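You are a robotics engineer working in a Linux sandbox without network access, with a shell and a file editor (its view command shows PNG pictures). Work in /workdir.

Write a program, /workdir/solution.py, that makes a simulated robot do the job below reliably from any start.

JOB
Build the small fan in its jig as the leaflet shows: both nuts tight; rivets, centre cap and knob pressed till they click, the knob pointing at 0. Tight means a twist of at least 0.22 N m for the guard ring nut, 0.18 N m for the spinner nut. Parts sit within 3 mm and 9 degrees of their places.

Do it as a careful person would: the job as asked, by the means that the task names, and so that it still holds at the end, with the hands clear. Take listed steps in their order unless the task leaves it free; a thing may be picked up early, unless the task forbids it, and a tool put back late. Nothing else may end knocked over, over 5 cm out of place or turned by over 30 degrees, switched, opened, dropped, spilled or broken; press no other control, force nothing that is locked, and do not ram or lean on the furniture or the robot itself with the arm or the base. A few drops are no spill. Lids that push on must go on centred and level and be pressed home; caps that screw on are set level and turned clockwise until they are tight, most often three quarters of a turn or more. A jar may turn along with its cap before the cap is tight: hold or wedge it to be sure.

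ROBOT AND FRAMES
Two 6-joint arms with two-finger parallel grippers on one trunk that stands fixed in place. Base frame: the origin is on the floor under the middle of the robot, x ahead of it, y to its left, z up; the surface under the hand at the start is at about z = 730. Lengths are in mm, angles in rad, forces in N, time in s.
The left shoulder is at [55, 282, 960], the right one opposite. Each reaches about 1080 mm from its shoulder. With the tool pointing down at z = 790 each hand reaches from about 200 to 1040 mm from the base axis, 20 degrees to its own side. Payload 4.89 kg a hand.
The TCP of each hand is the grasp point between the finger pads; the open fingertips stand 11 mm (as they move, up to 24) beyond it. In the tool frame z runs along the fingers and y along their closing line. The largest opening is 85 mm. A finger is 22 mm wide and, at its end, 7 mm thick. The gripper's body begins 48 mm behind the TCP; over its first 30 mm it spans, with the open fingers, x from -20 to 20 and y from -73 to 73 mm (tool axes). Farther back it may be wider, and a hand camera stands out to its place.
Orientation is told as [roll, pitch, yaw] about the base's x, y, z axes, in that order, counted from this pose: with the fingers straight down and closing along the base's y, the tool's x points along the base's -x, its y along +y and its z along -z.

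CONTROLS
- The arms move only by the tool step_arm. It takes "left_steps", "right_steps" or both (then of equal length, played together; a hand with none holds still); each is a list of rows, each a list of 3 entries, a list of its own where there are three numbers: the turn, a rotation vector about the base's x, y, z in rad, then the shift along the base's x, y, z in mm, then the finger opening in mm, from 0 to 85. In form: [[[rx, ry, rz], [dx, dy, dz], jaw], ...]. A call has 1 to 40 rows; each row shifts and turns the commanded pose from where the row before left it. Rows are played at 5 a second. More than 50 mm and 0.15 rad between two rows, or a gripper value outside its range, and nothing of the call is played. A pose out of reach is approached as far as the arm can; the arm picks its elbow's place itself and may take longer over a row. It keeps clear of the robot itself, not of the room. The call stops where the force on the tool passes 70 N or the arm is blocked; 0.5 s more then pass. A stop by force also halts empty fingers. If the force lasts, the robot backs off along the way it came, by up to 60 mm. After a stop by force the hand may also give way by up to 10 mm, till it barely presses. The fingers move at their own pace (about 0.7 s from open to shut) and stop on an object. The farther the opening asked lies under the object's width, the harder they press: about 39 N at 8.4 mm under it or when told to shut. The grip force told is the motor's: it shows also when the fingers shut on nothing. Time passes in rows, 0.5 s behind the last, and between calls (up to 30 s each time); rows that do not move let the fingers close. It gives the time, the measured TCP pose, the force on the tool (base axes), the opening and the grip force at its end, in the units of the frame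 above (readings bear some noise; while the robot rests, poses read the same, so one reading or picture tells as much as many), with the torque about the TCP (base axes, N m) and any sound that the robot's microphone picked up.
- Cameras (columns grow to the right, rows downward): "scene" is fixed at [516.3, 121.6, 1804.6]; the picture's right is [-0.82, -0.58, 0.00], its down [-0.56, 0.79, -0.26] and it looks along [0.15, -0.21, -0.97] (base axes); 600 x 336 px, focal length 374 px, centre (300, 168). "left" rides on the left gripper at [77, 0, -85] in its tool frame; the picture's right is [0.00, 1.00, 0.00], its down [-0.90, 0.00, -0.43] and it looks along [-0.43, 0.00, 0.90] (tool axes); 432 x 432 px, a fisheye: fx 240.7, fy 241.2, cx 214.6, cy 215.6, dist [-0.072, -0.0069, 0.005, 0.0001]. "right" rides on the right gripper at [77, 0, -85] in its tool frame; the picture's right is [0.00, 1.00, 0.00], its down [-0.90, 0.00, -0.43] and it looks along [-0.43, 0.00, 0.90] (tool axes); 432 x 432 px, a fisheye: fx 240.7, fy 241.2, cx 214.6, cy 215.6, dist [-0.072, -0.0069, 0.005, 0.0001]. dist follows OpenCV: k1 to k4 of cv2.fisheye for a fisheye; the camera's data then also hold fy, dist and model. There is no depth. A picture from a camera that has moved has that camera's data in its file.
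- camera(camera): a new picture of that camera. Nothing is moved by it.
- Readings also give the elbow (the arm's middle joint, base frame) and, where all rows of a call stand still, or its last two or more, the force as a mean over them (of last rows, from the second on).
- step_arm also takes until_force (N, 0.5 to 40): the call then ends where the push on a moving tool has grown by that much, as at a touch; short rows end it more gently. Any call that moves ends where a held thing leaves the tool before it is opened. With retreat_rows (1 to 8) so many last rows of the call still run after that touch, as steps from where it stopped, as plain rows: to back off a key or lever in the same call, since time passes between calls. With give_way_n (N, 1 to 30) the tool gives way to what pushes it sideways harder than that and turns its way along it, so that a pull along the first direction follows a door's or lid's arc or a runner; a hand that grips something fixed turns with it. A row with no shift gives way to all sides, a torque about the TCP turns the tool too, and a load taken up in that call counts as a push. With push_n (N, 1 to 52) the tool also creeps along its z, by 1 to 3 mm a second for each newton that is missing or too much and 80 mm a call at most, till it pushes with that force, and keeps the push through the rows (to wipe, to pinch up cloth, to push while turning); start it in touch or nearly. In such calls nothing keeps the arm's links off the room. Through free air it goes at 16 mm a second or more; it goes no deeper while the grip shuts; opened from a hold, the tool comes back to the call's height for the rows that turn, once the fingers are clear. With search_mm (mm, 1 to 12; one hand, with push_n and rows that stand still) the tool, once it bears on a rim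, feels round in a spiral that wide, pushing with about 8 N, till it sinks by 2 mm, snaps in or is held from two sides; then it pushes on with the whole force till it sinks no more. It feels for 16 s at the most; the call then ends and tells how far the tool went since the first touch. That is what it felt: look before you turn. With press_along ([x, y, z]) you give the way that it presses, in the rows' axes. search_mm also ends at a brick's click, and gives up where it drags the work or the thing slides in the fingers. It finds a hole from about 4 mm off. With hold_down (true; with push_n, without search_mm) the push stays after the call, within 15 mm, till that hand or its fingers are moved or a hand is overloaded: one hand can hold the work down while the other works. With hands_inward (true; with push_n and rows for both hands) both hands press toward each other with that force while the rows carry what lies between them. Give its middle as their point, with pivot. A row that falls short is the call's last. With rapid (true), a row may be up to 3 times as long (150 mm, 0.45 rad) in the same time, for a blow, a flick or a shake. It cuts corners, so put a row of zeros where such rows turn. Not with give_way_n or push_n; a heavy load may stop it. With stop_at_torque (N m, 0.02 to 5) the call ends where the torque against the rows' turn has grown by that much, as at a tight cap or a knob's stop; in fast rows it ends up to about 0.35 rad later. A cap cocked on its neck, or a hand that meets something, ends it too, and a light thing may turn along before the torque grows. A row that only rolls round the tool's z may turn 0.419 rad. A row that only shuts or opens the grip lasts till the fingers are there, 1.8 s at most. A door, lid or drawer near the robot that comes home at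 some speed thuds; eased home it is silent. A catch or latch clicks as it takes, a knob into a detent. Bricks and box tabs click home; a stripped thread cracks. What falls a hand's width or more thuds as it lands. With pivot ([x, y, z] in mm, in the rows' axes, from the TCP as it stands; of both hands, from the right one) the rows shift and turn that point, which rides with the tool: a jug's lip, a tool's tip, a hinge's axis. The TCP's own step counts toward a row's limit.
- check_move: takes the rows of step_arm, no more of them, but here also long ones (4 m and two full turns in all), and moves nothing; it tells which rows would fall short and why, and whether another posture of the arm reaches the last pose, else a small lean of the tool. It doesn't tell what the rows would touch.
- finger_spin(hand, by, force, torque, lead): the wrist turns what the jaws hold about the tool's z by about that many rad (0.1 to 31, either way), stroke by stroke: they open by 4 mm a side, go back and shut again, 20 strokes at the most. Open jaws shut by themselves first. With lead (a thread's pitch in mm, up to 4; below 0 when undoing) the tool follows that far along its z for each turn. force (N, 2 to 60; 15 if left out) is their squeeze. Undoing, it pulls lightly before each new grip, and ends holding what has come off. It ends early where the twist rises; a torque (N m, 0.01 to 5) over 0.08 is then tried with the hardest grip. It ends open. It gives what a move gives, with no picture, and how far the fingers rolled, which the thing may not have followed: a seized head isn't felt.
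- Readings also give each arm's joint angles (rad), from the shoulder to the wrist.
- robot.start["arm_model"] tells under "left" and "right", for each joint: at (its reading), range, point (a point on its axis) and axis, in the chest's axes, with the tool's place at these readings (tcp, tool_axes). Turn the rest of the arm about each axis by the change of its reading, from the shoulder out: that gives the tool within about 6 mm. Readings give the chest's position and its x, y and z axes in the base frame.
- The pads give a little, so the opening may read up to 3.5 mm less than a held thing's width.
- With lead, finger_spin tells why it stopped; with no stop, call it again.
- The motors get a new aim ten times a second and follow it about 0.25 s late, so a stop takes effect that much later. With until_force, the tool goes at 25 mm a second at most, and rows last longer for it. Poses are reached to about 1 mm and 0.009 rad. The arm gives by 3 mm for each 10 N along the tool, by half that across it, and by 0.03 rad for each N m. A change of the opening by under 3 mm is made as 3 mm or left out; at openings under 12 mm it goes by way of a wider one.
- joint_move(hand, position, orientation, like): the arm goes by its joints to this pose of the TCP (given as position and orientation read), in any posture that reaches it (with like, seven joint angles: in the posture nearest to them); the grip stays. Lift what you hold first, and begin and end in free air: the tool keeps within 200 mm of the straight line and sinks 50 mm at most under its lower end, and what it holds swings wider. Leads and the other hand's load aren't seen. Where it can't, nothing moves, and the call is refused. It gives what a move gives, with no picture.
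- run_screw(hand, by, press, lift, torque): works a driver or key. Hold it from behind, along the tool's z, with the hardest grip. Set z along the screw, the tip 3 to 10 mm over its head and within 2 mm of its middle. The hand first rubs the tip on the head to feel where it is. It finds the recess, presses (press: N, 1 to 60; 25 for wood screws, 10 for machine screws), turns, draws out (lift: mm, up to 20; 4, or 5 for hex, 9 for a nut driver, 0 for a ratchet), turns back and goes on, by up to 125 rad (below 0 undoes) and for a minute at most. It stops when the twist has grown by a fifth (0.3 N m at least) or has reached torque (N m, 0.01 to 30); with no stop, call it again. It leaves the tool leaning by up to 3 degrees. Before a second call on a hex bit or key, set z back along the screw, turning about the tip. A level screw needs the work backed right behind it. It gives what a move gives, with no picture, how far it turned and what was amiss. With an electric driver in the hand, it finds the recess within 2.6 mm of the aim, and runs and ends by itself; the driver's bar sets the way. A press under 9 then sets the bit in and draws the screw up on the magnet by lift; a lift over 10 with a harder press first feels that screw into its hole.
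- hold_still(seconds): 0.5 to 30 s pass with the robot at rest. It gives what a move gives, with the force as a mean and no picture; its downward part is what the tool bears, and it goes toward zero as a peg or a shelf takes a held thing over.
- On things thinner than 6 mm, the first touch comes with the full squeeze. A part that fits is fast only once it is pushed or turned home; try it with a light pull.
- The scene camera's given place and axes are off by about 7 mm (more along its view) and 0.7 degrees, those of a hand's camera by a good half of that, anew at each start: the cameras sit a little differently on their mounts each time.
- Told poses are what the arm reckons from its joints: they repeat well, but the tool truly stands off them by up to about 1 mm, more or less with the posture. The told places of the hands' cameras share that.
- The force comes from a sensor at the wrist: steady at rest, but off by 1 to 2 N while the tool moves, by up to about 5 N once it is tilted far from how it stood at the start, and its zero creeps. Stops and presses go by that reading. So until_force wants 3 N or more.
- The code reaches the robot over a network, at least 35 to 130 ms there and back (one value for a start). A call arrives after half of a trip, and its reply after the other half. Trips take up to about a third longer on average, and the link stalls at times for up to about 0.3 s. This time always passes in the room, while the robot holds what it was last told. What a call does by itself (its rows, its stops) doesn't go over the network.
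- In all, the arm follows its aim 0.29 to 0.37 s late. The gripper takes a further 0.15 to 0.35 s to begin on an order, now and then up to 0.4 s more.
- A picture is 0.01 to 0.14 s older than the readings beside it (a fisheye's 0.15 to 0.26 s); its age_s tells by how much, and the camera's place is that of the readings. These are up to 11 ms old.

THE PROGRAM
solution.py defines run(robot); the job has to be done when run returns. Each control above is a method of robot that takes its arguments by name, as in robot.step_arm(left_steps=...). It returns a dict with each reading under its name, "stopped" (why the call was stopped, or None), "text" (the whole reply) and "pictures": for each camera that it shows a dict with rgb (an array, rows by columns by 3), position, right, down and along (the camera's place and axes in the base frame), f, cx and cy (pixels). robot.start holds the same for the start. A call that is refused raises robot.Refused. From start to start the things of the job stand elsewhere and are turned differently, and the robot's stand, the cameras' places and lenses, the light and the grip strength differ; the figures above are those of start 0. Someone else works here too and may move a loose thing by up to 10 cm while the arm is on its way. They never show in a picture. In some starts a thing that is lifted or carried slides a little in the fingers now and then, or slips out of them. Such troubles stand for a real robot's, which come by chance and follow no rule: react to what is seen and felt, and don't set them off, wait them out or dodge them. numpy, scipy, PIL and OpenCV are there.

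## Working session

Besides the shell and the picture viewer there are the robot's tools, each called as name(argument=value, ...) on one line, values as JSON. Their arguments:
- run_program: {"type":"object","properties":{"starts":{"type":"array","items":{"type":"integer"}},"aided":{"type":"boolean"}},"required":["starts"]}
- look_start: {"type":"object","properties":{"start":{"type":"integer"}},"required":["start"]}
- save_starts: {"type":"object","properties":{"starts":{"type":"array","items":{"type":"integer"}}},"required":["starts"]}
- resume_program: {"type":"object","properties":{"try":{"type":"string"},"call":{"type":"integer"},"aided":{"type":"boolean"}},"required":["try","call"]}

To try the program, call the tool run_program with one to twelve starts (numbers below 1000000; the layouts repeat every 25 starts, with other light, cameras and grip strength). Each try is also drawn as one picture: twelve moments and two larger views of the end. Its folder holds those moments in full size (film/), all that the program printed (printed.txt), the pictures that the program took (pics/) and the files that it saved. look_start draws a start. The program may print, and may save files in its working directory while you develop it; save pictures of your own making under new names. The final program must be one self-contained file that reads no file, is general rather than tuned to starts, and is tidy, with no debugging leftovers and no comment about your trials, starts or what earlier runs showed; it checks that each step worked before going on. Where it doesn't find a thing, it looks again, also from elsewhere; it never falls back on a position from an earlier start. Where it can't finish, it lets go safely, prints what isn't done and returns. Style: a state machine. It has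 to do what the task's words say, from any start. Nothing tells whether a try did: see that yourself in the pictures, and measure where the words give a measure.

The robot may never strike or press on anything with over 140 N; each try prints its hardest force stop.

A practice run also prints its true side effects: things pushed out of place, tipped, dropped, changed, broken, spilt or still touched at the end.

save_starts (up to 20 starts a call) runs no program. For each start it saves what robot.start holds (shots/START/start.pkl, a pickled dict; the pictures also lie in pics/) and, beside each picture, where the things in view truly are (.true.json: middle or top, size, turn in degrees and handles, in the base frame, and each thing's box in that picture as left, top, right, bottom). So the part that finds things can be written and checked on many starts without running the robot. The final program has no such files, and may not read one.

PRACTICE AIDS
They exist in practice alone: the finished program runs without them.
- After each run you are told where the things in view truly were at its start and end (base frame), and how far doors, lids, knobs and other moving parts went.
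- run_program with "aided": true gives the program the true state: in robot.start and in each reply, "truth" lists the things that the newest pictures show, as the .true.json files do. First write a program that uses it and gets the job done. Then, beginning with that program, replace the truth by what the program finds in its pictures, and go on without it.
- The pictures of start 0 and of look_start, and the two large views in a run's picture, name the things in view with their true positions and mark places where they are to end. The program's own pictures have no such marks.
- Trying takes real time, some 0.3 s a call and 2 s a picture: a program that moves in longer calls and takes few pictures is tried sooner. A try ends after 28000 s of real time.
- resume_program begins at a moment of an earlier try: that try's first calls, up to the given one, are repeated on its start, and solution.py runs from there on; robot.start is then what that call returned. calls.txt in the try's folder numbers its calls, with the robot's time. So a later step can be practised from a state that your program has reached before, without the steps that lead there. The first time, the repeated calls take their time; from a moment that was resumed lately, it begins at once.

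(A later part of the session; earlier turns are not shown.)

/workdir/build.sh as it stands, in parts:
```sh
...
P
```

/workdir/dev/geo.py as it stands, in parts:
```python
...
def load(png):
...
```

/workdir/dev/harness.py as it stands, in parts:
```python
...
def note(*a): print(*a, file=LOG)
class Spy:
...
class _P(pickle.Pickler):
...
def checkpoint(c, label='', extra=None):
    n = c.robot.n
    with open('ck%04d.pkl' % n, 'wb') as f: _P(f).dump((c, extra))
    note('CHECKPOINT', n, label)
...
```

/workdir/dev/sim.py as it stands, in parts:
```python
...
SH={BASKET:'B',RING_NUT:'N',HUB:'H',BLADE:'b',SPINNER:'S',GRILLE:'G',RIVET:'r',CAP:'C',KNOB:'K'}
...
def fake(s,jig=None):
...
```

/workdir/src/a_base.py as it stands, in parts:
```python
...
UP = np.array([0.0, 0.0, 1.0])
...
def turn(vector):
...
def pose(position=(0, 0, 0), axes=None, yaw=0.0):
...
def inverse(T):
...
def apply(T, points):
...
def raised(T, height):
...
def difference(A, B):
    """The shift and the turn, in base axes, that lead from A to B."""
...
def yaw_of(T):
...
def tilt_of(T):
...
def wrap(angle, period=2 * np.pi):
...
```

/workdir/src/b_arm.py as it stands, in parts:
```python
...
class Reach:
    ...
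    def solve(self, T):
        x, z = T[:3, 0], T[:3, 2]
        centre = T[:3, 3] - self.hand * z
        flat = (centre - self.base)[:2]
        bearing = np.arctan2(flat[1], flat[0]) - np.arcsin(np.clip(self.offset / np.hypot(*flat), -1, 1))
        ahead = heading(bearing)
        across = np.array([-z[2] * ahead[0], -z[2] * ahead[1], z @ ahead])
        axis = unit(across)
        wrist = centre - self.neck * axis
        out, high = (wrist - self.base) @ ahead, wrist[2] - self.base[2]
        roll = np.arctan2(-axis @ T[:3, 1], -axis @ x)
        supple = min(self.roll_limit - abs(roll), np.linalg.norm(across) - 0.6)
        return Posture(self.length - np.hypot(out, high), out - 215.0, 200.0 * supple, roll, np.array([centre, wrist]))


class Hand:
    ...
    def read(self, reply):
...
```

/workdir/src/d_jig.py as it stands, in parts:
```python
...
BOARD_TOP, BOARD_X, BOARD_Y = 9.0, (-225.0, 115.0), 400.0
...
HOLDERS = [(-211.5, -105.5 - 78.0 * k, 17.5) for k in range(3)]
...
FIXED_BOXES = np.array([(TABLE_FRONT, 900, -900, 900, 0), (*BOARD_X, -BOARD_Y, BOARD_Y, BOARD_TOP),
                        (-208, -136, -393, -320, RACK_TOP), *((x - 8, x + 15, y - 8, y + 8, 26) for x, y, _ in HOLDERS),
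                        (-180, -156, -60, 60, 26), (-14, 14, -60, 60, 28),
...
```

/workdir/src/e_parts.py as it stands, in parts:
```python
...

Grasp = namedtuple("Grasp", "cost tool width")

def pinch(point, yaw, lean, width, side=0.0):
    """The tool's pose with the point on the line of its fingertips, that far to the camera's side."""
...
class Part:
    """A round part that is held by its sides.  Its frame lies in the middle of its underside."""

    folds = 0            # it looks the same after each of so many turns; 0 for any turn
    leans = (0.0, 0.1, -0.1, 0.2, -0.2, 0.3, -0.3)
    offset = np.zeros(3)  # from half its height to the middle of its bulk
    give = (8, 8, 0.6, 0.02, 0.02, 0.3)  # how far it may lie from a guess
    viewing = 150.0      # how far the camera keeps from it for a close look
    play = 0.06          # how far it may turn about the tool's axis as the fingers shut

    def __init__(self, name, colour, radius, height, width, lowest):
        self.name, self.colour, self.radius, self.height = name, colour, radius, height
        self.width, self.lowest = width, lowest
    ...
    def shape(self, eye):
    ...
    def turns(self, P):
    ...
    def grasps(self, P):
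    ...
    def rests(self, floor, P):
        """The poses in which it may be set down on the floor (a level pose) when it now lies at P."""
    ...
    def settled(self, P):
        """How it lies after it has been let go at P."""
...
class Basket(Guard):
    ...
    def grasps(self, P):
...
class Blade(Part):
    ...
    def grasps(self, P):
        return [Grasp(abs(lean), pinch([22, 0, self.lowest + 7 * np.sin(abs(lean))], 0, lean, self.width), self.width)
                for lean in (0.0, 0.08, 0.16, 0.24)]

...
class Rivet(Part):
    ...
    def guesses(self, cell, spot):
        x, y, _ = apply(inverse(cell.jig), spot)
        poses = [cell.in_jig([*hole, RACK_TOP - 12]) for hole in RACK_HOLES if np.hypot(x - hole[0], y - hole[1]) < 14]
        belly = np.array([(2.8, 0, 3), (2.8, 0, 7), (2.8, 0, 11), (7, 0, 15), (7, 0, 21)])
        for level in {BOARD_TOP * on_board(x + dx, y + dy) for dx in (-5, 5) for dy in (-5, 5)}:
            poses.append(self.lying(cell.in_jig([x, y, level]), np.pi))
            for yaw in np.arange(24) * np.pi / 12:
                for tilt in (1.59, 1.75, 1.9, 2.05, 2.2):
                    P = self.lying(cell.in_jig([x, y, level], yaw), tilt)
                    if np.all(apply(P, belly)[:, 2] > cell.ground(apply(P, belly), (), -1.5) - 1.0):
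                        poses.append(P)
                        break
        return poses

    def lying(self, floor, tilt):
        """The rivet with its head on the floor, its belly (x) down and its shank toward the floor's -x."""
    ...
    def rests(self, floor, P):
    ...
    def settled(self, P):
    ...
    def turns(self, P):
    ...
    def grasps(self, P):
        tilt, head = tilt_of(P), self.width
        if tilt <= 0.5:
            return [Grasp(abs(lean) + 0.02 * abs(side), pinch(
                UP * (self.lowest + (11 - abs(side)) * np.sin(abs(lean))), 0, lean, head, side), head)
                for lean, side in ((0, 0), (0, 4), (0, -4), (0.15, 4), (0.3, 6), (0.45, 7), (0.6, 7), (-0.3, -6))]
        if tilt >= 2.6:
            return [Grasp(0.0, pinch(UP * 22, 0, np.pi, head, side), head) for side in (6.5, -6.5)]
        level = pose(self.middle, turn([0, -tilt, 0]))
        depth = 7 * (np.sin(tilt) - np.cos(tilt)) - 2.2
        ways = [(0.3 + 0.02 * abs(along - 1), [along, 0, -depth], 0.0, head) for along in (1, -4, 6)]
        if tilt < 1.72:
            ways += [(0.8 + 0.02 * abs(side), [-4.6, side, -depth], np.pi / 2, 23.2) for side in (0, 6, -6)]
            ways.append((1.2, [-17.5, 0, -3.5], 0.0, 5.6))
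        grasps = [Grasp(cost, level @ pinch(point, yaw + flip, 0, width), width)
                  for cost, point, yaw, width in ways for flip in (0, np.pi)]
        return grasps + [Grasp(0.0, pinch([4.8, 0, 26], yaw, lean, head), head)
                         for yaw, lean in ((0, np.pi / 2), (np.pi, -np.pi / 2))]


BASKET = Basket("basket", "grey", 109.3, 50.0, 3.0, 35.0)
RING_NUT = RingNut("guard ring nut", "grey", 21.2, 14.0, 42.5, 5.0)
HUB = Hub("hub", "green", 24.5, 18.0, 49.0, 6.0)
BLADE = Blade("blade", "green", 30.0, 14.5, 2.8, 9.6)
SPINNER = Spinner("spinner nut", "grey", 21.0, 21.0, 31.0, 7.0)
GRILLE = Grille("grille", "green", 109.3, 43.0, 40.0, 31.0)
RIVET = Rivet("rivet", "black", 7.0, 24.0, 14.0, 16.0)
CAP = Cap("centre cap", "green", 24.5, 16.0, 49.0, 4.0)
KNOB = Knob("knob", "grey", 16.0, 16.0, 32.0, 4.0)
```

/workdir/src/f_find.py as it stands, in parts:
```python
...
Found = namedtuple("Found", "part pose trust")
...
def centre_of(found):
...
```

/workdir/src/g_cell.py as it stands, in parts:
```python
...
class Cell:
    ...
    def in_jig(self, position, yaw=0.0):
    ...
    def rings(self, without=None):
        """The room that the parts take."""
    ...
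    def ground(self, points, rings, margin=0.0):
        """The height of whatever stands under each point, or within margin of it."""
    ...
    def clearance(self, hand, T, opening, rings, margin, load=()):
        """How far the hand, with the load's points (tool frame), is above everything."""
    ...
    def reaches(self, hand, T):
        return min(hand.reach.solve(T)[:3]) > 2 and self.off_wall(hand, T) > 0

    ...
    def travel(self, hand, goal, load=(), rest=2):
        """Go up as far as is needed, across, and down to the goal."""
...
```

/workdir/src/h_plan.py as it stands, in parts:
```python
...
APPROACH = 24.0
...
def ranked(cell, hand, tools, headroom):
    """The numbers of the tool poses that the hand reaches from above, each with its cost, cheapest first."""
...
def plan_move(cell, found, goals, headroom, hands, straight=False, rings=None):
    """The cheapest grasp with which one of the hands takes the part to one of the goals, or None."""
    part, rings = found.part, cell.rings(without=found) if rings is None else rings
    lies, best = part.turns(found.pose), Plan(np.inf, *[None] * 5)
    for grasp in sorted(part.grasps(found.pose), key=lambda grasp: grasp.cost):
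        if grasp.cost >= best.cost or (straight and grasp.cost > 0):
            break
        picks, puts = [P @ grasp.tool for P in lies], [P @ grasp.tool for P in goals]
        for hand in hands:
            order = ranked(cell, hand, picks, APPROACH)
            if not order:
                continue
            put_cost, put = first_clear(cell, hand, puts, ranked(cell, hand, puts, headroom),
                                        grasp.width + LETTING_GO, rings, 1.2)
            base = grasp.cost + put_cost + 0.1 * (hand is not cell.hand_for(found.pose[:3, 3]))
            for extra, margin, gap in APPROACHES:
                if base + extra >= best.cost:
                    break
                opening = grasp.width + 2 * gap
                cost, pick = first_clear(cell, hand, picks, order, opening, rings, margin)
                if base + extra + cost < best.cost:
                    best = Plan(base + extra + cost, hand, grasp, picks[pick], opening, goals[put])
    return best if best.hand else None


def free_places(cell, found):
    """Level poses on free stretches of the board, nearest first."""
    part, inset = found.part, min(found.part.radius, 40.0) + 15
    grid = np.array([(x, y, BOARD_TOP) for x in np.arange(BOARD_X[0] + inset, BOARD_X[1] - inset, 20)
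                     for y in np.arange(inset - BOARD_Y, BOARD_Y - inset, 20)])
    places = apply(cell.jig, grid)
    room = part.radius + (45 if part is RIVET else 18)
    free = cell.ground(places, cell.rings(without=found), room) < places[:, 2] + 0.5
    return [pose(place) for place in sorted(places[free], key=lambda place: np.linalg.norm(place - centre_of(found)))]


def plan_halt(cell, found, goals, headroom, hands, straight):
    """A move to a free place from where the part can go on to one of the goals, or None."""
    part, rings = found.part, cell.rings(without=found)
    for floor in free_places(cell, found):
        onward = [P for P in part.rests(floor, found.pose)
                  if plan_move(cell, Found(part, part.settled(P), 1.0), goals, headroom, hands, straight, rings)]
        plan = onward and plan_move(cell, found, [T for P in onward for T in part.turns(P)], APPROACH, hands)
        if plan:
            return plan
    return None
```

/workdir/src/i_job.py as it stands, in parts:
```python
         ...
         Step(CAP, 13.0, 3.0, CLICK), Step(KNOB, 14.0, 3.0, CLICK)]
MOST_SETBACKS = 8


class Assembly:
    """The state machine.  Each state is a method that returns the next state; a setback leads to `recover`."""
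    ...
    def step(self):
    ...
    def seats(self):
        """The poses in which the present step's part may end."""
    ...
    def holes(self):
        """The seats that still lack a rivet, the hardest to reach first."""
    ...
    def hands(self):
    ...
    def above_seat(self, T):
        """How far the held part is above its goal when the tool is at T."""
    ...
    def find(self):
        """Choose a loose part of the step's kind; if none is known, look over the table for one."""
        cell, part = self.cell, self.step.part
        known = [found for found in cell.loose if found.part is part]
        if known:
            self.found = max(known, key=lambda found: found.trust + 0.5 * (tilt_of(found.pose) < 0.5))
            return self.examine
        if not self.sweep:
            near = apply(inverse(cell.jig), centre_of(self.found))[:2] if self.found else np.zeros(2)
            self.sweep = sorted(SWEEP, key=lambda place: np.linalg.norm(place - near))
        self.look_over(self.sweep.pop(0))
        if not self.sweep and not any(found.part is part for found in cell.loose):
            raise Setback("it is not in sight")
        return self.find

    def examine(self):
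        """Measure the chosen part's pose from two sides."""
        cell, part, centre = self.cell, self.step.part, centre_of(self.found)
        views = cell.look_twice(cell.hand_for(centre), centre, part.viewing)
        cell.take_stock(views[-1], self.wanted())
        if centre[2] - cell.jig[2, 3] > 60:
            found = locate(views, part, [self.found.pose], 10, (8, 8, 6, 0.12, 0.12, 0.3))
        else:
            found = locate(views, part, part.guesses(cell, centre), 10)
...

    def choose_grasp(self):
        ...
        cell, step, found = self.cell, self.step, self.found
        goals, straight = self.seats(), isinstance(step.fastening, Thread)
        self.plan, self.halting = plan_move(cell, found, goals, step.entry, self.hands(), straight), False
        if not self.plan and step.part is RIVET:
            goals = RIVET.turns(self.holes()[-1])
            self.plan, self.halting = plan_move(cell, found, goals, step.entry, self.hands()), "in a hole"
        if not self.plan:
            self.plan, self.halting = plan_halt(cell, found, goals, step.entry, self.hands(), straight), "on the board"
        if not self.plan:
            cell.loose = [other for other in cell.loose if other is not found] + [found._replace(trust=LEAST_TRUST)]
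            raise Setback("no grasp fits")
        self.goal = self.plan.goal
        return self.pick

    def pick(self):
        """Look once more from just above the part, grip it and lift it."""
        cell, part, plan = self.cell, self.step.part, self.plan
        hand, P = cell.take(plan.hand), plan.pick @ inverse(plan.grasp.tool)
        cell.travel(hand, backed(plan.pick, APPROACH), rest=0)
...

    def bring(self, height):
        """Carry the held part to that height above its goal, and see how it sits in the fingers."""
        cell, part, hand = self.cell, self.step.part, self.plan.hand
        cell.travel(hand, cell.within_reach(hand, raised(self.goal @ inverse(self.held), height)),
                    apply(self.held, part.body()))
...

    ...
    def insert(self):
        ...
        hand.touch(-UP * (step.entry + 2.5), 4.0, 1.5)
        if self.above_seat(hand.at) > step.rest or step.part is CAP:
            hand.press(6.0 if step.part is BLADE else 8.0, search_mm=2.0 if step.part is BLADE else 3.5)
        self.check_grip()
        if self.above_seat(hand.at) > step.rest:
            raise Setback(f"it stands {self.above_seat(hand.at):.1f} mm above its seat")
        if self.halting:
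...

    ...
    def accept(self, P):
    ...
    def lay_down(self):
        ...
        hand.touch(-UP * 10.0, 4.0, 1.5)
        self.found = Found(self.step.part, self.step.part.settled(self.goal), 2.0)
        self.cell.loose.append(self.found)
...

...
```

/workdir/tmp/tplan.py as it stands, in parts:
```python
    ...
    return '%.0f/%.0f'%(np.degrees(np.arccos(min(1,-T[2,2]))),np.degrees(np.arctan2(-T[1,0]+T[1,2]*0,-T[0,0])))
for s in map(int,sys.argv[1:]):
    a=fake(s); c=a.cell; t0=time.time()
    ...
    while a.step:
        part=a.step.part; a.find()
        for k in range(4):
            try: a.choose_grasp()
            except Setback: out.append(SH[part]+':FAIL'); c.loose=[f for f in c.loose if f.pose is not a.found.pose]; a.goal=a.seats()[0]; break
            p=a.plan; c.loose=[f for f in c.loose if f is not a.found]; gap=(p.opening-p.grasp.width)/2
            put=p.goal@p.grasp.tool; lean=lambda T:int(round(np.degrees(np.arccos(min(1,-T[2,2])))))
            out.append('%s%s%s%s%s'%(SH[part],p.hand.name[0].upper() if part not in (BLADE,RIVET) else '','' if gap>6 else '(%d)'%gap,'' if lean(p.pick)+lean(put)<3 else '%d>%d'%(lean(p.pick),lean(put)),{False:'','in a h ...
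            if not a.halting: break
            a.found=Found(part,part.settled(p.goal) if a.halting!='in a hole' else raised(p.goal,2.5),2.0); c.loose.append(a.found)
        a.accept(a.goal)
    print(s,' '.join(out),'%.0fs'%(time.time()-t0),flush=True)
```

```bash
cd /workdir; python3 - <<'P'
s=open('src/e_parts.py').read()
s=s.replace('Grasp = namedtuple("Grasp", "cost tool width")','''# tool: the tool's pose in the part's frame.  short: how far above its seat the part may be let go.
Grasp = namedtuple("Grasp", "cost tool width short", defaults=(0.0,))''')
s=s.replace("leans = (0.0, 0.1, -0.1,","leans = (0.0, 0.02, 0.1, -0.1,")
s=s.replace("pinch([22, 0, self.lowest","pinch([23, 0, self.lowest")
s=s.replace("0, lean, head, side), head)\n                for lean, side in ((0, 0), (0, 4), (0, -4), (0.15, 4), (0.3, 6), (0.45, 7), (0.6, 7), (-0.3, -6))]",
"0, lean, head, side), head, 2.5)\n                for lean, side in ((0, 0), (0, 4), (0, -4), (0.15, 4), (0.3, 6), (0.4, 7), (0.5, 7), (0.6, 7), (-0.3, -6))]")
s=s.replace("pinch([4.8, 0, 26], yaw, lean, head), head)","pinch([4.8, 0, 26], yaw, lean, head), head, 7.0)")
open('src/e_parts.py','w').write(s)
s=open('src/b_arm.py').read()
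s=s.replace("np.linalg.norm(across) - 0.6)","np.linalg.norm(across) - 0.45)")
open('src/b_arm.py','w').write(s)
s=open('src/d_jig.py').read()
s=s.replace("y + 8, 26) for x, y, _ in HOLDERS)","y + 8, 25) for x, y, _ in HOLDERS)")
open('src/d_jig.py','w').write(s)
s=open('src/h_plan.py').read()
s=s.replace("(straight and grasp.cost > 0)","(straight and grasp.cost > 0.03)")
s=s.replace("[P @ grasp.tool for P in goals]","[raised(P @ grasp.tool, grasp.short) for P in goals]")
s=s.replace("ranked(cell, hand, puts, headroom),","ranked(cell, hand, puts, headroom - grasp.short),")
s=s.replace("range(BOARD_X[0] + inset, BOARD_X[1] - inset, 20)","range(BOARD_X[0] + inset, BOARD_X[1] - inset, spacing)").replace("BOARD_Y - inset, 20)","BOARD_Y - inset, spacing)")
s=s.replace("part, inset = found.part, min(found.part.radius, 40.0) + 15","part, inset, spacing = found.part, min(found.part.radius, 40.0) + 12, 45 if found.part is RIVET else 20")
old=s[s.index("    for floor in free_places(cell, found):"):s.index("        plan = onward and")]
new='''
    def roomy(P):
        plan = plan_move(cell, Found(part, part.settled(P), 1.0), goals, headroom, hands, straight, rings)
        return plan and plan.opening - plan.grasp.width > 13

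    for floor in free_places(cell, found)[:8 if part is RIVET else 200]:
        onward = [P for P in part.rests(floor, found.pose) if roomy(P)]
'''
s=s.replace(old,new)
open('src/h_plan.py','w').write(s)
s=open('src/i_job.py').read()
s=s.replace("        if self.above_seat(hand.at) > step.rest or step.part is CAP:","        rest = max(step.rest, self.plan.grasp.short + 1.5)\n        if self.above_seat(hand.at) > rest or step.part is CAP:").replace("        if self.above_seat(hand.at) > step.rest:\n","        if self.above_seat(hand.at) > rest:\n")
open('src/i_job.py','w').write(s)
s=open('src/g_cell.py').read()
s=s.replace("return min(hand.reach.solve(T)[:3]) > 2 and","return min(hand.reach.solve(T)[:3]) > 3 and")
open('src/g_cell.py','w').write(s)
P
(timeout 550 python3 tmp/tplan.py 0 1 2 3 4 5 6 7 8 9 10 11 12 > tmp/o1 2>&1 & timeout 550 python3 tmp/tplan.py 13 14 15 16 17 18 19 20 21 22 23 24 > tmp/o2 2>&1; wait; cat tmp/o1 tmp/o2)
```

```text
0 BL NL11>11~b NL HL b b b SR18>0 GR r17>17 r r:FAIL r(2)1>90 CL17>6 KL 3s
1 BL NL HL b b b SL GR r9>9 r r r~b r1>90 CL KL 1s
2 BL NR HL6>6 b b b9>9 SR19>1 GR6>6 r29>29 r17>17 r1>90 r(2)1>90 CL21>11 KL 1s
3 BL NL HL16>0 b b b5>5 SL GR r23>23 r9>9 r(4)~b r1>90 r(2)~b r1>90 CL KL 1s
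4 BL NL HL b b b5>5 SL GR r23>23 r9>9 r r(4)1>90 CL21>0 KL 0s
5 BL NL HL b b b SL GR r9>9 r r~b r1>90 r(2)1>90 CL KL 1s
6 BL NL HL b b b SL GR r9>9 r r~b r1>90 r(4)1>90 CL KL 1s
7 BL NL HL b b b SL GR r~b r1>90~h r9>9 r:FAIL r:FAIL r(4)~b r1>90 CL20>0 KL 5s
8 BL NL HL17>0 b b b SL GR r r r r:FAIL CL14>0 KL 3s
9 BL NL17>17~b NL HL b b b5>5 SL GR r23>23 r9>9 r~b r1>90 r:FAIL CL15>0 KL29>0 3s
10 BL NL HL b b b SL GR r r r r CL KL 0s
11 BL N:FAIL HL b b b5>5 SL23>0 GR r23>23 r9>9 r1>90 r:FAIL CL KL 46s
12 BL NL HL b b b SL GR r9>9 r r r~b r1>90 CL17>0 KL 1s
13 BL NL HL b b b SL GR r23>23 r9>9 r r1>90 CL17>0 KL24>0 1s
14 BL NL HL b b b SL GR r9>9 r r r:FAIL CL KL 2s
15 BL NR HL6>6 b b b9>9 SR21>1 GR6>6 r29>29 r17>17 r r(4)~b r1>90 CL6>6 KL 1s
16 BL NL HL11>11 b b b SL GR r23>23 r9>9 r r CL15>0 KL 1s
17 BL NL20>0 HL b b b SL11>11~b SL GR r9>9 r r(4)~b r1>90 r(2)~b r1>90 CL KL 2s
18 BL NL25>0 HL b b b SL GR r r(4)1>90~h r r~b r1>90 r~b r1>90 CL KL 1s
19 BL NL HL b b b5>5 SL GR r23>23 r9>9 r r~b r1>90 CL KL 1s
20 BL NR HR b b b SR GR r9>9 r r r(2)~b r1>90 CR KL 1s
21 BL NR HR b b b9>9 SR18>1 GR r29>29 r9>9 r r1>90 CL21>11 KL 1s
22 BL NL HL b b b SL GR r9>9 r r r~b r1>90 CL18>0 KL 1s
23 BL NL HL b b b SL GR r r r1>90 r:FAIL CL KL 3s
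24 BL NR HR b b b9>9 SR GR r29>29 r9>9 r r~b r1>90 CL4>17 KL 1s
```

```bash
cd /workdir; python3 - <<'P'
s=open('tmp/tplan.py').read()
s=s.replace("out.append(SH[part]+':FAIL');","out.append(SH[part]+':FAIL'); why(a);")
s=s.replace("for s in map(int","""def why(a):
    c=a.cell; f=a.found; P=f.pose; R=c.rings(without=f)
    print('  FAIL',f.part.name,apply(inverse(c.jig),centre_of(f)).round(1),'dir %.0f tilt %.0f'%(np.degrees(np.arctan2(P[1,2],P[0,2])),np.degrees(tilt_of(P))),end=' ')
    o=[]
    for g in f.part.grasps(P):
        o.append('%.2f:'%g.cost+'%.1f'%max([c.clearance(h,Q@g.tool,g.width+4,R,0.7) if c.reaches(h,Q@g.tool) else -99 for Q in f.part.turns(P) for h in a.hands()]))
    print(' '.join(o))
for s in map(int""")
open('tmp/tplan.py','w').write(s)
P
python3 tmp/tplan.py 0 7 8 9 14 23 11 | grep FAIL | grep -v "^[0-9]"
```

```text
  FAIL rivet [-211.9 -343.1   16.1] dir 45 tilt 91 0.30:-11.8 0.30:-11.8 0.40:-11.8 0.40:-11.8 0.40:-11.8 0.40:-11.8 0.80:-11.7 0.80:-11.7 0.92:-11.7 0.92:-11.7 0.92:-11.7 0.92:-11.7 1.20:-10.5 1.20:-10.5 0.00:-11.9 0.00:-11.9
  FAIL rivet [-128.3 -330.5   16.1] dir 120 tilt 91 0.30:-11.8 0.30:-11.8 0.40:-11.8 0.40:-11.8 0.40:-11.8 0.40:-11.8 0.80:-11.7 0.80:-11.7 0.92:-11.7 0.92:-11.7 0.92:-11.7 0.92:-11.7 1.20:-10.5 1.20:-10.5 0.00:-11.9 0.00:-11.9
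  FAIL rivet [-216.3 -348.3   16.1] dir 75 tilt 91 0.30:-11.8 0.30:-11.8 0.40:-11.8 0.40:-11.8 0.40:-11.8 0.40:-11.8 0.80:-99.0 0.80:-11.7 0.92:-99.0 0.92:-11.7 0.92:-99.0 0.92:-11.7 1.20:-10.5 1.20:-10.5 0.00:-11.9 0.00:-11.9
  FAIL rivet [-236.  -371.8    7.1] dir -105 tilt 91 0.30:-11.8 0.30:-11.8 0.40:-11.8 0.40:-11.8 0.40:-11.8 0.40:-11.8 0.80:-11.7 0.80:-99.0 0.92:-11.7 0.92:-99.0 0.92:-11.7 0.92:-99.0 1.20:-10.5 1.20:-10.5 0.00:-11.7 0.00:-11.7
  FAIL rivet [-216.4 -372.8   16.1] dir -105 tilt 91 0.30:-11.8 0.30:-11.8 0.40:-11.8 0.40:-11.8 0.40:-11.8 0.40:-11.8 0.80:-11.7 0.80:-99.0 0.92:-11.7 0.92:-99.0 0.92:-11.7 0.92:-99.0 1.20:-10.5 1.20:-10.5 0.00:-11.8 0.00:-11.8
  FAIL rivet [-197. -411.    7.] dir 0 tilt 180 0.00:2.1 0.00:2.1
  FAIL rivet [-167.3 -408.     8.9] dir -120 tilt 109 0.30:-20.7 0.30:-20.7 0.40:-20.7 0.40:-20.7 0.40:-13.3 0.40:-13.3 0.00:-12.3 0.00:-12.3
  FAIL guard ring nut [ -57. -118.   16.] dir 0 tilt 0 0.00:-78.5 0.02:-78.0 0.10:-42.4 0.10:-42.4 0.20:-85.1 0.20:-85.1 0.30:-85.8 0.30:-85.8
  FAIL rivet [-232.5 -374.3    8.9] dir -165 tilt 109 0.30:-13.3 0.30:-13.3 0.40:-13.3 0.40:-13.3 0.40:-13.3 0.40:-13.3 0.00:-12.3 0.00:-12.3
```

```bash
cd /workdir; python3 - <<'P'
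s=open('src/e_parts.py').read()
old=s[s.index("        level = pose(self.middle, turn([0, -tilt, 0]))"):s.index("        return grasps + [Grasp(0.0, pinch([4.8")]
new='''        # Upright pinches: cost, the height on the axis that is gripped, the pads' offset, their turn, the width.
        ways = [(0.3 + 0.02 * abs(off), 18.0, [off, 0], skew, head) for off in (0, -5, 5, 9, 12) for skew in (0, 0.25, -0.25)]
        ways += [(0.9, 8.0, [off, 0], skew, 5.6) for off in (-8.5, -12) for skew in (0, 0.25, -0.25)]
        ways += [(0.7 + 0.03 * abs(off), 12.4, [0, off], np.pi / 2 + skew, 23.2)
                 for off in (0, 6, -6, 8, -8) for skew in (0, 0.2, -0.2) if tilt < 1.72]
        grasps = [Grasp(cost + 2 * abs(skew - (width > 20) * np.pi / 2) + 0.12 * (4.8 - depth),
                        pose(UP * z, turn([0, -tilt, 0])) @ pinch([*off, -depth], skew + flip, 0, width), width)
                  for cost, z, off, skew, width in ways for depth in (4.8, 2.0) for flip in (0, np.pi)]
'''
s=s.replace(old,new)
s=s.replace("belly = np.array([(2.8, 0, 3), (2.8, 0, 7), (2.8, 0, 11), (7, 0, 15), (7, 0, 21)])","belly = np.array([(2.8, 0, 2), (2.8, 0, 6), (2.8, 0, 10), (7, 0, 15), (7, 0, 21),\n                          *((0, y, z) for y in (-7, 7) for z in (12, 24))])")
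s=s.replace("cell.ground(apply(P, belly), (), -1.5)","cell.ground(apply(P, belly), (), -2.5)")
open('src/e_parts.py','w').write(s)
P
python3 tmp/tplan.py 0 7 8 9 23 11 | cut -c1-200; cat > tmp/t2.py <<'P'
exec(open('/workdir/dev/sim.py').read())
a=fake(14); c=a.cell; h=c.right
c.built=[Found(BASKET,c.in_jig([0,0,84]),1),Found(GRILLE,c.in_jig([0,0,127.5]),1)]
P=RIVET.lying(c.in_jig([-197,-411,0]),np.pi); f=Found(RIVET,P,1); c.loose=[f]
G=RIVET.grasps(P)
for fl in free_places(c,f)[:3]:
    print(apply(inverse(c.jig),fl[:3,3]))
    for Q in RIVET.rests(fl,P):
        print('  ',[(np.round(h.reach.solve(RIVET.turns(Q)[0]@g.tool)[:3]).tolist(),round(c.clearance(h,RIVET.turns(Q)[0]@g.tool,22,c.rings(),1.2),1)) for g in G])
P
python3 tmp/t2.py | head -9
```

```text
0 BL NL11>11~b NL HL b b b SR18>0 GR r17>17 r r0>26~b r1>90 r(4)0>91 CL17>6 KL 5s
7 BL NL HL b b b SL GR r~b r1>90~h r9>9 r(2)~b r1>90~h r r(4)~b r1>90 r~b r1>90 CL20>0 KL 9s
8 BL NL HL17>0 b b b SL GR r r r r~b r1>90 CL14>0 KL 3s
9 BL NL17>17~b NL HL b b b5>5 SL GR r23>23 r9>9 r~b r1>90 r(4)~b r1>90 CL15>0 KL29>0 5s
23 BL NL HL b b b SL GR r r r1>90 r(4)0>18~b r1>90 CL KL 2s
  FAIL guard ring nut [ -57. -118.   16.] dir 0 tilt 0 0.00:-78.5 0.02:-78.0 0.10:-42.4 0.10:-42.4 0.20:-85.1 0.20:-85.1 0.30:-85.8 0.30:-85.8
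11 BL N:FAIL HL b b b5>5 SL23>0 GR r23>23 r9>9 r1>90 r(4)0>18~b r0>91 CL KL 47s
[ -71. -381.    9.]
   [([437.0, 124.0, 105.0], np.float64(-43.3)), ([437.0, 117.0, 105.0], np.float64(-54.9))]
   [([414.0, 168.0, 11.0], np.float64(-20.3)), ([415.0, 164.0, 11.0], np.float64(-31.9))]
   [([238.0, 364.0, 36.0], np.float64(-20.3)), ([235.0, 367.0, 37.0], np.float64(-31.9))]
   [([70.0, 532.0, 3.0], np.float64(-20.3)), ([65.0, 537.0, 3.0], np.float64(-31.9))]
   [([8.0, 594.0, -30.0], np.float64(-30.4)), ([2.0, 600.0, -30.0], np.float64(-41.9))]
   [([64.0, 538.0, 34.0], np.float64(-29.3)), ([58.0, 544.0, 34.0], np.float64(-40.9))]
   [([235.0, 365.0, 8.0], np.float64(-56.9)), ([231.0, 368.0, 9.0], np.float64(-74.4))]
   [([358.0, 215.0, 53.0], np.float64(-29.3)), ([357.0, 212.0, 52.0], np.float64(-40.9))]
```

```bash
cd /workdir; python3 - <<'P'
s=open('src/e_parts.py').read()
s=s.replace("return [Grasp(0.0, pinch(UP * 22, 0, np.pi, head, side), head) for side in (6.5, -6.5)]","return [Grasp(0.0, pinch(UP * 22, yaw, np.pi, head, side), head) for side in (6.5, -6.5) for yaw in (0, np.pi)]")
open('src/e_parts.py','w').write(s)
s=open('src/h_plan.py').read()
s+='''

def plan_aside(cell, found):
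    """A move to a free place well away from the guards' seat, or None."""
    places = [floor for floor in free_places(cell, found) if not under_guard(cell, floor[:3, 3], found.part.radius + 40)]
    plans = (plan_move(cell, found, [T for P in found.part.rests(floor, found.pose) for T in found.part.turns(P)],
                       APPROACH, [cell.left, cell.right]) for floor in places[:20])
    return next((plan for plan in plans if plan), None)


def under_guard(cell, point, margin):
    return np.linalg.norm((point - cell.jig[:3, 3])[:2]) < BASKET.radius + 25 + margin
'''
open('src/h_plan.py','w').write(s)
s=open('src/i_job.py').read()
s=s.replace('''        known = [found for found in cell.loose if found.part is part]
        if known:''','''        known = [found for found in cell.loose if found.part is part]
        in_the_way = [found for found in cell.loose if part is BASKET and self.setbacks < 3 and found.trust > 0.6
                      and not isinstance(found.part, Guard) and under_guard(cell, centre_of(found), found.part.radius)]
        known = in_the_way or known
        if known:''')
s=s.replace("cell, part, centre = self.cell, self.step.part, centre_of(self.found)","cell, part, centre = self.cell, self.found.part, centre_of(self.found)")
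old=s[s.index("        goals, straight = self.seats(), isinstance"):s.index("        if not self.plan:\n            cell.loose = [other for other in cell.loose if other is not found] +")]
new='''        goals, straight = self.seats(), isinstance(step.fastening, Thread)
        if found.part is not step.part:
            self.plan, self.halting = plan_aside(cell, found), ON_THE_BOARD
        else:
            self.plan, self.halting = plan_move(cell, found, goals, step.entry, self.hands(), straight), None
            if not self.plan and step.part is RIVET:
                goals = RIVET.turns(self.holes()[-1])
                self.plan, self.halting = plan_move(cell, found, goals, step.entry, self.hands()), IN_A_HOLE
            if not self.plan:
                self.plan = plan_halt(cell, found, goals, step.entry, self.hands(), straight)
                self.halting = ON_THE_BOARD
'''
s=s.replace(old,new)
s=s.replace('"on the board"','ON_THE_BOARD').replace("MOST_SETBACKS = 8\n",'MOST_SETBACKS = 8\nON_THE_BOARD, IN_A_HOLE = "on the board", "in a hole"\n')
s=s.replace("cell, part, plan = self.cell, self.step.part, self.plan\n        hand, P =","cell, part, plan = self.cell, self.found.part, self.plan\n        hand, P =")
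s=s.replace('''        cell, part, hand = self.cell, self.step.part, self.plan.hand
        cell.travel(hand, cell.within_reach''','''        cell, part, hand = self.cell, self.found.part, self.plan.hand
        cell.travel(hand, cell.within_reach''')
s=s.replace("self.found = Found(self.step.part, self.step.part.settled(self.goal), 2.0)","self.found = Found(self.found.part, self.found.part.settled(self.goal), 2.0)")
open('src/i_job.py','w').write(s)
s=open('tmp/tplan.py').read()
s=s.replace("part=a.step.part; a.find()","a.find(); part=a.found.part").replace("{False:''","{None:''").replace("c.loose.append(a.found)\n        a.accept(a.goal)","c.loose.append(a.found)\n            if part is not a.step.part: break\n        if part is a.step.part: a.accept(a.goal)")
open('tmp/tplan.py','w').write(s)
P
python3 tmp/tplan.py 0 9 11 14 17| cut -c1-200
cat > dev/main.py <<'P'
NAMES={BASKET:'white guard basket',RING_NUT:'guard ring nut',HUB:'rotor hub',BLADE:'rotor blade',SPINNER:'spinner nut',GRILLE:'green-rimmed grille',RIVET:'push rivet',CAP:'centre cap',KNOB:'dial knob'}
PARTS={p.name:p for p in NAMES}
_pid=_P.persistent_id
_P.persistent_id=lambda s,o: 'part:'+o.name if isinstance(o,Part) else _pid(s,o)
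def restore(robot, run, n):
    import glob
    d=glob.glob('/workdir/runs/'+run)[0]; spy=Spy(robot,n)
    class U(pickle.Unpickler):
        def persistent_load(s,k): return spy if k=='spy' else PARTS[k[5:]] if k.startswith('part:') else globals()[k]
    a,_=U(open(d+'/ck%04d.pkl'%n,'rb')).load(); return a
def vs_truth(a,part,P):
    L=[t for t in (a.robot.truth or []) if t['name']==NAMES[part]]; c=apply(P,[38,0,4] if part is BLADE else UP*part.height/2)
    s='%s@%s t%.0f'%(part.name,apply(inverse(a.cell.jig),c).round(1).tolist(),np.degrees(tilt_of(P)))
    if not L: return s
    t=min(L,key=lambda t:np.linalg.norm(t['centre']-c))
    y=np.degrees(wrap(yaw_of(P)-np.radians(t['yaw']+90*(part is not BLADE)),2*np.pi/part.folds)) if part.folds else 0
    return s+' err%s truetilt %s dyaw %.0f'%((c-t['centre']).round(1).tolist(),t['tilt'],y)
def _wrap(name):
    f=getattr(Assembly,name)
    def g(self,*A,**K):
        note('STATE',name,'n',self.robot.n,'t%.0f'%self.robot.last['time'])
        if name in('find','choose_grasp','carry') : checkpoint(self,name)
        try: r=f(self,*A,**K)
        except (Setback,self.robot.Refused) as e: note('SETBACK',name,self.robot.n,e); raise
        if name=='examine': note('EXAM',r.__name__,'%.2f'%self.found.trust,vs_truth(self,self.found.part,self.found.pose))
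        if name=='survey': note('LOOSE',[(x.part.name,round(x.trust,2),apply(inverse(self.cell.jig),centre_of(x))[:2].round().tolist()) for x in self.cell.loose])
        if name=='choose_grasp':
            p=self.plan; d=lambda T:'%.0f/%.0f'%(np.degrees(np.arccos(min(1,-T[2,2]))),np.degrees(p.hand.reach.solve(T).roll))
            note('PLAN',p.hand.name,'cost %.2f w %.0f open %.0f'%(p.cost,p.grasp.width,p.opening),'pick',d(p.pick),'put',d(p.goal@p.grasp.tool),self.halting)
        if name=='carry': note('HELD',vs_truth(self,self.found.part,self.plan.hand.at@self.held),'vs plan',np.r_[difference(inverse(self.plan.grasp.tool),self.held)].round(2).tolist())
        return r
    g.__name__=name; setattr(Assembly,name,g)
for _n in 'survey find examine choose_grasp pick carry insert screw press_held press_home release lay_down recover finish'.split(): _wrap(_n)
_accept=Assembly.accept
def _acc(self,P):
    note('DONE',len(self.cell.built),'t%.0f'%self.robot.last['time'],vs_truth(self,self.step.part,P)); return _accept(self,P)
Assembly.accept=_acc
_fit=fit
def fit(views,shape,guess,sigma,reaches=(4,3,2,1.5),search=0,about=None):
    P,sh=_fit(views,shape,guess,sigma,reaches,search,about); who=sys._getframe(1).f_code.co_name
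    if who not in('locate','spot_jig'):
        note('FIT',who,[v.n for v in views],'share %.2f'%sh,np.r_[difference(guess,P)].round(2).tolist())
        pickle.dump((shape.__self__.name,guess,P,[v.n for v in views]),open('fit%04d_%s_%s.pkl'%(views[0].n,who,shape.__self__.name[:3]),'wb'))
    return P,sh
def run(robot):
    if RESUME: a=restore(robot,*RESUME[:2]); a.run(getattr(a,RESUME[2]))
    else: Assembly(Spy(robot)).run()
RESUME=None
P
sed -i 's/n = c.robot.n$/n = c.robot.n/; s/    note(.CHECKPOINT., n, label)/    pass/' dev/harness.py; ./build.sh dev/main.py
```

```text
0 BL NL11>11~b NL HL b b b SR18>0 GR r17>17 r r0>26~b r1>90 r(4)0>91 CL17>6 KL 5s
9 NL17>17~b BL NL HL b b b5>5 SL GR r23>23 r9>9 r~b r1>90 r(4)~b r1>90 CL15>0 KL29>0 5s
11 NR11>11~b BL NL HL b b b5>5 SL23>0 GR r23>23 r9>9 r1>90 r(4)0>18~b r0>91 CL KL 2s
14 BL NL HL b b b SL GR r9>9 r r r0>63~b r1>90 CL KL 1s
17 SL6>6~b BL NL20>0 HL b b b SL GR r9>9 r r(4)~b r1>90 r(2)~b r0>91 CL KL 6s
built 1769 lines
```

run_program(starts=[10,9,2], aided=true)

```text
start 10: the program ran to its end; ended at 1054 s after 355 calls; force stops 0; side effects: none; picture: runs/019_start10/film.png
truly, at the start (base frame, mm): white guard basket middle [737.0, 112.0, 764.0], turned -75.0 degrees; rotor hub middle [548.0, 67.0, 748.0], turned -90.0 degrees; rotor blade middle [544.0, -214.0, 752.0], turned 0.0 degrees; rotor blade middle [544.0, -292.0, 752.0], turned 0.0 degrees; rotor blade middle [544.0, -370.0, 752.0], turned 0.0 degrees; green-rimmed grille middle [718.0, -378.0, 760.0], turned -90.0 degrees; guard ring nut middle [548.0, -8.0, 746.0], turned -90.0 degrees; spinner nut middle [548.0, 137.0, 749.0], turned -90.0 degrees; push rivet middle [523.0, -443.0, 753.0], turned -90.0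 degrees; push rivet middle [568.0, -443.0, 753.0], turned -90.0 degrees; push rivet middle [523.0, -486.0, 753.0], turned -90.0 degrees; push rivet middle [568.0, -486.0, 753.0], turned -90.0 degrees; centre cap middle [548.0, 257.0, 747.0], turned -90.0 degrees; dial knob middle [548.0, 197.0, 747.0], turned -65.0 degrees; small fan body middle [634.0, -108.0, 800.0], turned -90.0 degrees; fan jig board middle [663.0, -108.0, 792.0], turned -90.0 degrees
truly, at the end (base frame, mm): white guard basket middle [716.0, -108.0, 839.0], turned -90.0 degrees; rotor hub middle [717.0, -109.0, 844.0], turned -90.0 degrees; rotor blade middle [769.0, -110.0, 841.0], turned 0.0 degrees; rotor blade middle [690.0, -154.0, 841.0], turned -120.0 degrees; rotor blade middle [691.0, -63.0, 841.0], turned 120.0 degrees; green-rimmed grille middle [716.0, -108.0, 879.0], turned -90.0 degrees; guard ring nut middle [717.0, -109.0, 824.0], turned -89.0 degrees; spinner nut middle [717.0, -109.0, 863.0], turned -113.0 degrees; push rivet middle [631.0, -23.0, 862.0], turned -106.0 degrees; push rivet middle [802.0, -23.0, 862.0], turned -45.0 degrees; push rivet middle [631.0, -194.0, 862.0], turned -32.0 degrees; centre cap middle [716.0, -108.0, 898.0], turned -146.0 degrees; dial knob middle [549.0, -108.0, 784.0], turned -97.0 degrees
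hub: it stands 10.7 mm above its seat
The fan is built.

start 9: the program ran to its end; ended at 1039 s after 346 calls; force stops 0; side effects: sf rivet2 is still touched; picture: runs/019_start9/film.png
truly, at the start (base frame, mm): white guard basket middle [825.0, 330.0, 764.0], turned -96.0 degrees; rotor hub middle [601.0, 169.0, 748.0], turned 71.0 degrees; rotor blade middle [644.0, -114.0, 752.0], turned 0.0 degrees; rotor blade middle [644.0, -192.0, 752.0], turned 0.0 degrees; rotor blade middle [644.0, -270.0, 752.0], turned 0.0 degrees; green-rimmed grille middle [818.0, -278.0, 760.0], turned -90.0 degrees; guard ring nut middle [734.0, 112.0, 746.0], turned -163.0 degrees; spinner nut middle [669.0, 135.0, 749.0], turned 0.0 degrees; push rivet middle [619.0, -317.0, 746.0], turned -164.0 degrees; push rivet middle [668.0, -343.0, 753.0], turned -90.0 degrees; push rivet middle [602.0, -376.0, 746.0], turned -106.0 degrees; push rivet middle [668.0, -386.0, 753.0], turned -90.0 degrees; centre cap middle [603.0, 390.0, 744.0], turned -77.0 degrees; dial knob middle [586.0, 270.0, 744.0], turned -164.0 degrees; small fan body middle [734.0, -8.0, 800.0], turned -90.0 degrees; fan jig board middle [763.0, -8.0, 792.0], turned -90.0 degrees
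truly, at the end (base frame, mm): white guard basket middle [822.0, -4.0, 839.0], turned -86.0 degrees; rotor hub middle [822.0, -4.0, 844.0], turned 32.0 degrees; rotor blade middle [797.0, -50.0, 841.0], turned -118.0 degrees; rotor blade middle [874.0, -3.0, 841.0], turned 2.0 degrees; rotor blade middle [794.0, 40.0, 841.0], turned 123.0 degrees; green-rimmed grille middle [822.0, -4.0, 880.0], turned -86.0 degrees; guard ring nut middle [822.0, -5.0, 824.0], turned -143.0 degrees; spinner nut middle [822.0, -4.0, 864.0], turned -10.0 degrees; push rivet middle [621.0, -314.0, 746.0], turned 115.0 degrees; push rivet middle [901.0, 87.0, 862.0], turned -55.0 degrees; push rivet middle [506.0, -337.0, 1040.0], turned -98.0 degrees; push rivet middle [913.0, -84.0, 863.0], turned -120.0 degrees; centre cap middle [606.0, 393.0, 744.0], turned -69.0 degrees; dial knob middle [588.0, 271.0, 743.0], turned -163.0 degrees
rivet: the right hand was held up: stopped in row 3 (right hand): the arm was blocked (forearm on something outside); the commanded pose is now the measured one
rivet: the right hand was held up: stopped in row 3 (right hand): the arm was blocked (forearm on something outside); the commanded pose is now the measured one
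rivet: the right hand was held up: stopped in row 3 (right hand): the arm was blocked (forearm on something outside); the commanded pose is now the measured one
rivet: the right hand was held up: stopped in row 6 (right hand): the arm was blocked; the commanded pose is now the measured one
rivet: the right hand was held up: stopped in row 3 (right hand): the arm was blocked (forearm on something outside); the commanded pose is now the measured one
rivet: the right hand was held up: stopped in row 6 (right hand): the arm was blocked (forearm on something outside); the commanded pose is now the measured one
rivet: the right hand was held up: stopped in row 6 (right hand): the arm was blocked (forearm on something outside); the commanded pose is now the measured one
rivet: the right hand was held up: stopped in row 6 (right hand): the arm was blocked (forearm on something outside); the commanded pose is now the measured one
Not done: rivet, rivet, centre cap, knob

start 2: the program ran to its end; ended at 1135 s after 400 calls; force stops 0; side effects: sf rivet1 is still touched; pressed on bench with the arm or base; picture: runs/019_start2/film.png
truly, at the start (base frame, mm): white guard basket middle [930.0, 333.0, 764.0], turned 180.0 degrees; rotor hub middle [698.0, 167.0, 748.0], turned -90.0 degrees; rotor blade middle [694.0, -114.0, 752.0], turned 0.0 degrees; rotor blade middle [694.0, -192.0, 752.0], turned 0.0 degrees; rotor blade middle [694.0, -270.0, 752.0], turned 0.0 degrees; green-rimmed grille middle [893.0, -348.0, 760.0], turned -86.0 degrees; guard ring nut middle [698.0, 92.0, 746.0], turned -90.0 degrees; spinner nut middle [631.0, 320.0, 746.0], turned 129.0 degrees; push rivet middle [673.0, -343.0, 753.0], turned -90.0 degrees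; push rivet middle [722.0, -320.0, 746.0], turned 85.0 degrees; push rivet middle [630.0, -375.0, 737.0], turned 128.0 degrees; push rivet middle [718.0, -386.0, 753.0], turned -90.0 degrees; centre cap middle [676.0, 395.0, 746.0], turned -179.0 degrees; dial knob middle [748.0, 321.0, 747.0], turned -59.0 degrees; small fan body middle [784.0, -8.0, 800.0], turned -90.0 degrees; fan jig board middle [813.0, -8.0, 792.0], turned -90.0 degrees
truly, at the end (base frame, mm): white guard basket middle [871.0, -7.0, 839.0], turned -177.0 degrees; rotor hub middle [871.0, -7.0, 844.0], turned -89.0 degrees; rotor blade middle [923.0, -7.0, 841.0], turned 1.0 degrees; rotor blade middle [845.0, -53.0, 841.0], turned -119.0 degrees; rotor blade middle [844.0, 38.0, 841.0], turned 121.0 degrees; green-rimmed grille middle [871.0, -7.0, 879.0], turned -87.0 degrees; guard ring nut middle [870.0, -7.0, 824.0], turned -141.0 degrees; spinner nut middle [870.0, -7.0, 863.0], turned -61.0 degrees; push rivet middle [739.0, -229.0, 746.0], turned -29.0 degrees; push rivet middle [505.0, -338.0, 1041.0], turned -91.0 degrees; push rivet middle [630.0, -375.0, 737.0], turned 128.0 degrees; push rivet middle [953.0, 81.0, 867.0], turned -47.0 degrees; centre cap middle [676.0, 396.0, 746.0], turned -179.0 degrees; dial knob middle [748.0, 321.0, 747.0], turned -59.0 degrees
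grille: it does not sit in its seat
rivet: it did not click
rivet: the right hand was held up: stopped in row 8 (right hand): the held thing left the tool; the commanded pose is now the measured one
rivet: the right hand was held up: stopped in row 7 (right hand): the arm was blocked (forearm on something outside); the commanded pose is now the measured one
rivet: the right hand was held up: stopped in row 7 (right hand): the arm was blocked (forearm on something outside); the commanded pose is now the measured one
rivet: the right hand was held up: stopped in row 7 (right hand): the arm was blocked (forearm on something outside); the commanded pose is now the measured one
rivet: the right hand was held up: stopped in row 7 (right hand): the arm was blocked (forearm on something outside); the commanded pose is now the measured one
rivet: the right hand was held up: stopped in row 5 (right hand): the arm was blocked (forearm on something outside); the commanded pose is now the measured one
rivet: the right hand was held up: stopped in row 5 (right hand): the arm was blocked (forearm on something outside); the commanded pose is now the measured one
Not done: rivet, rivet, rivet, rivet, centre cap, knob
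```

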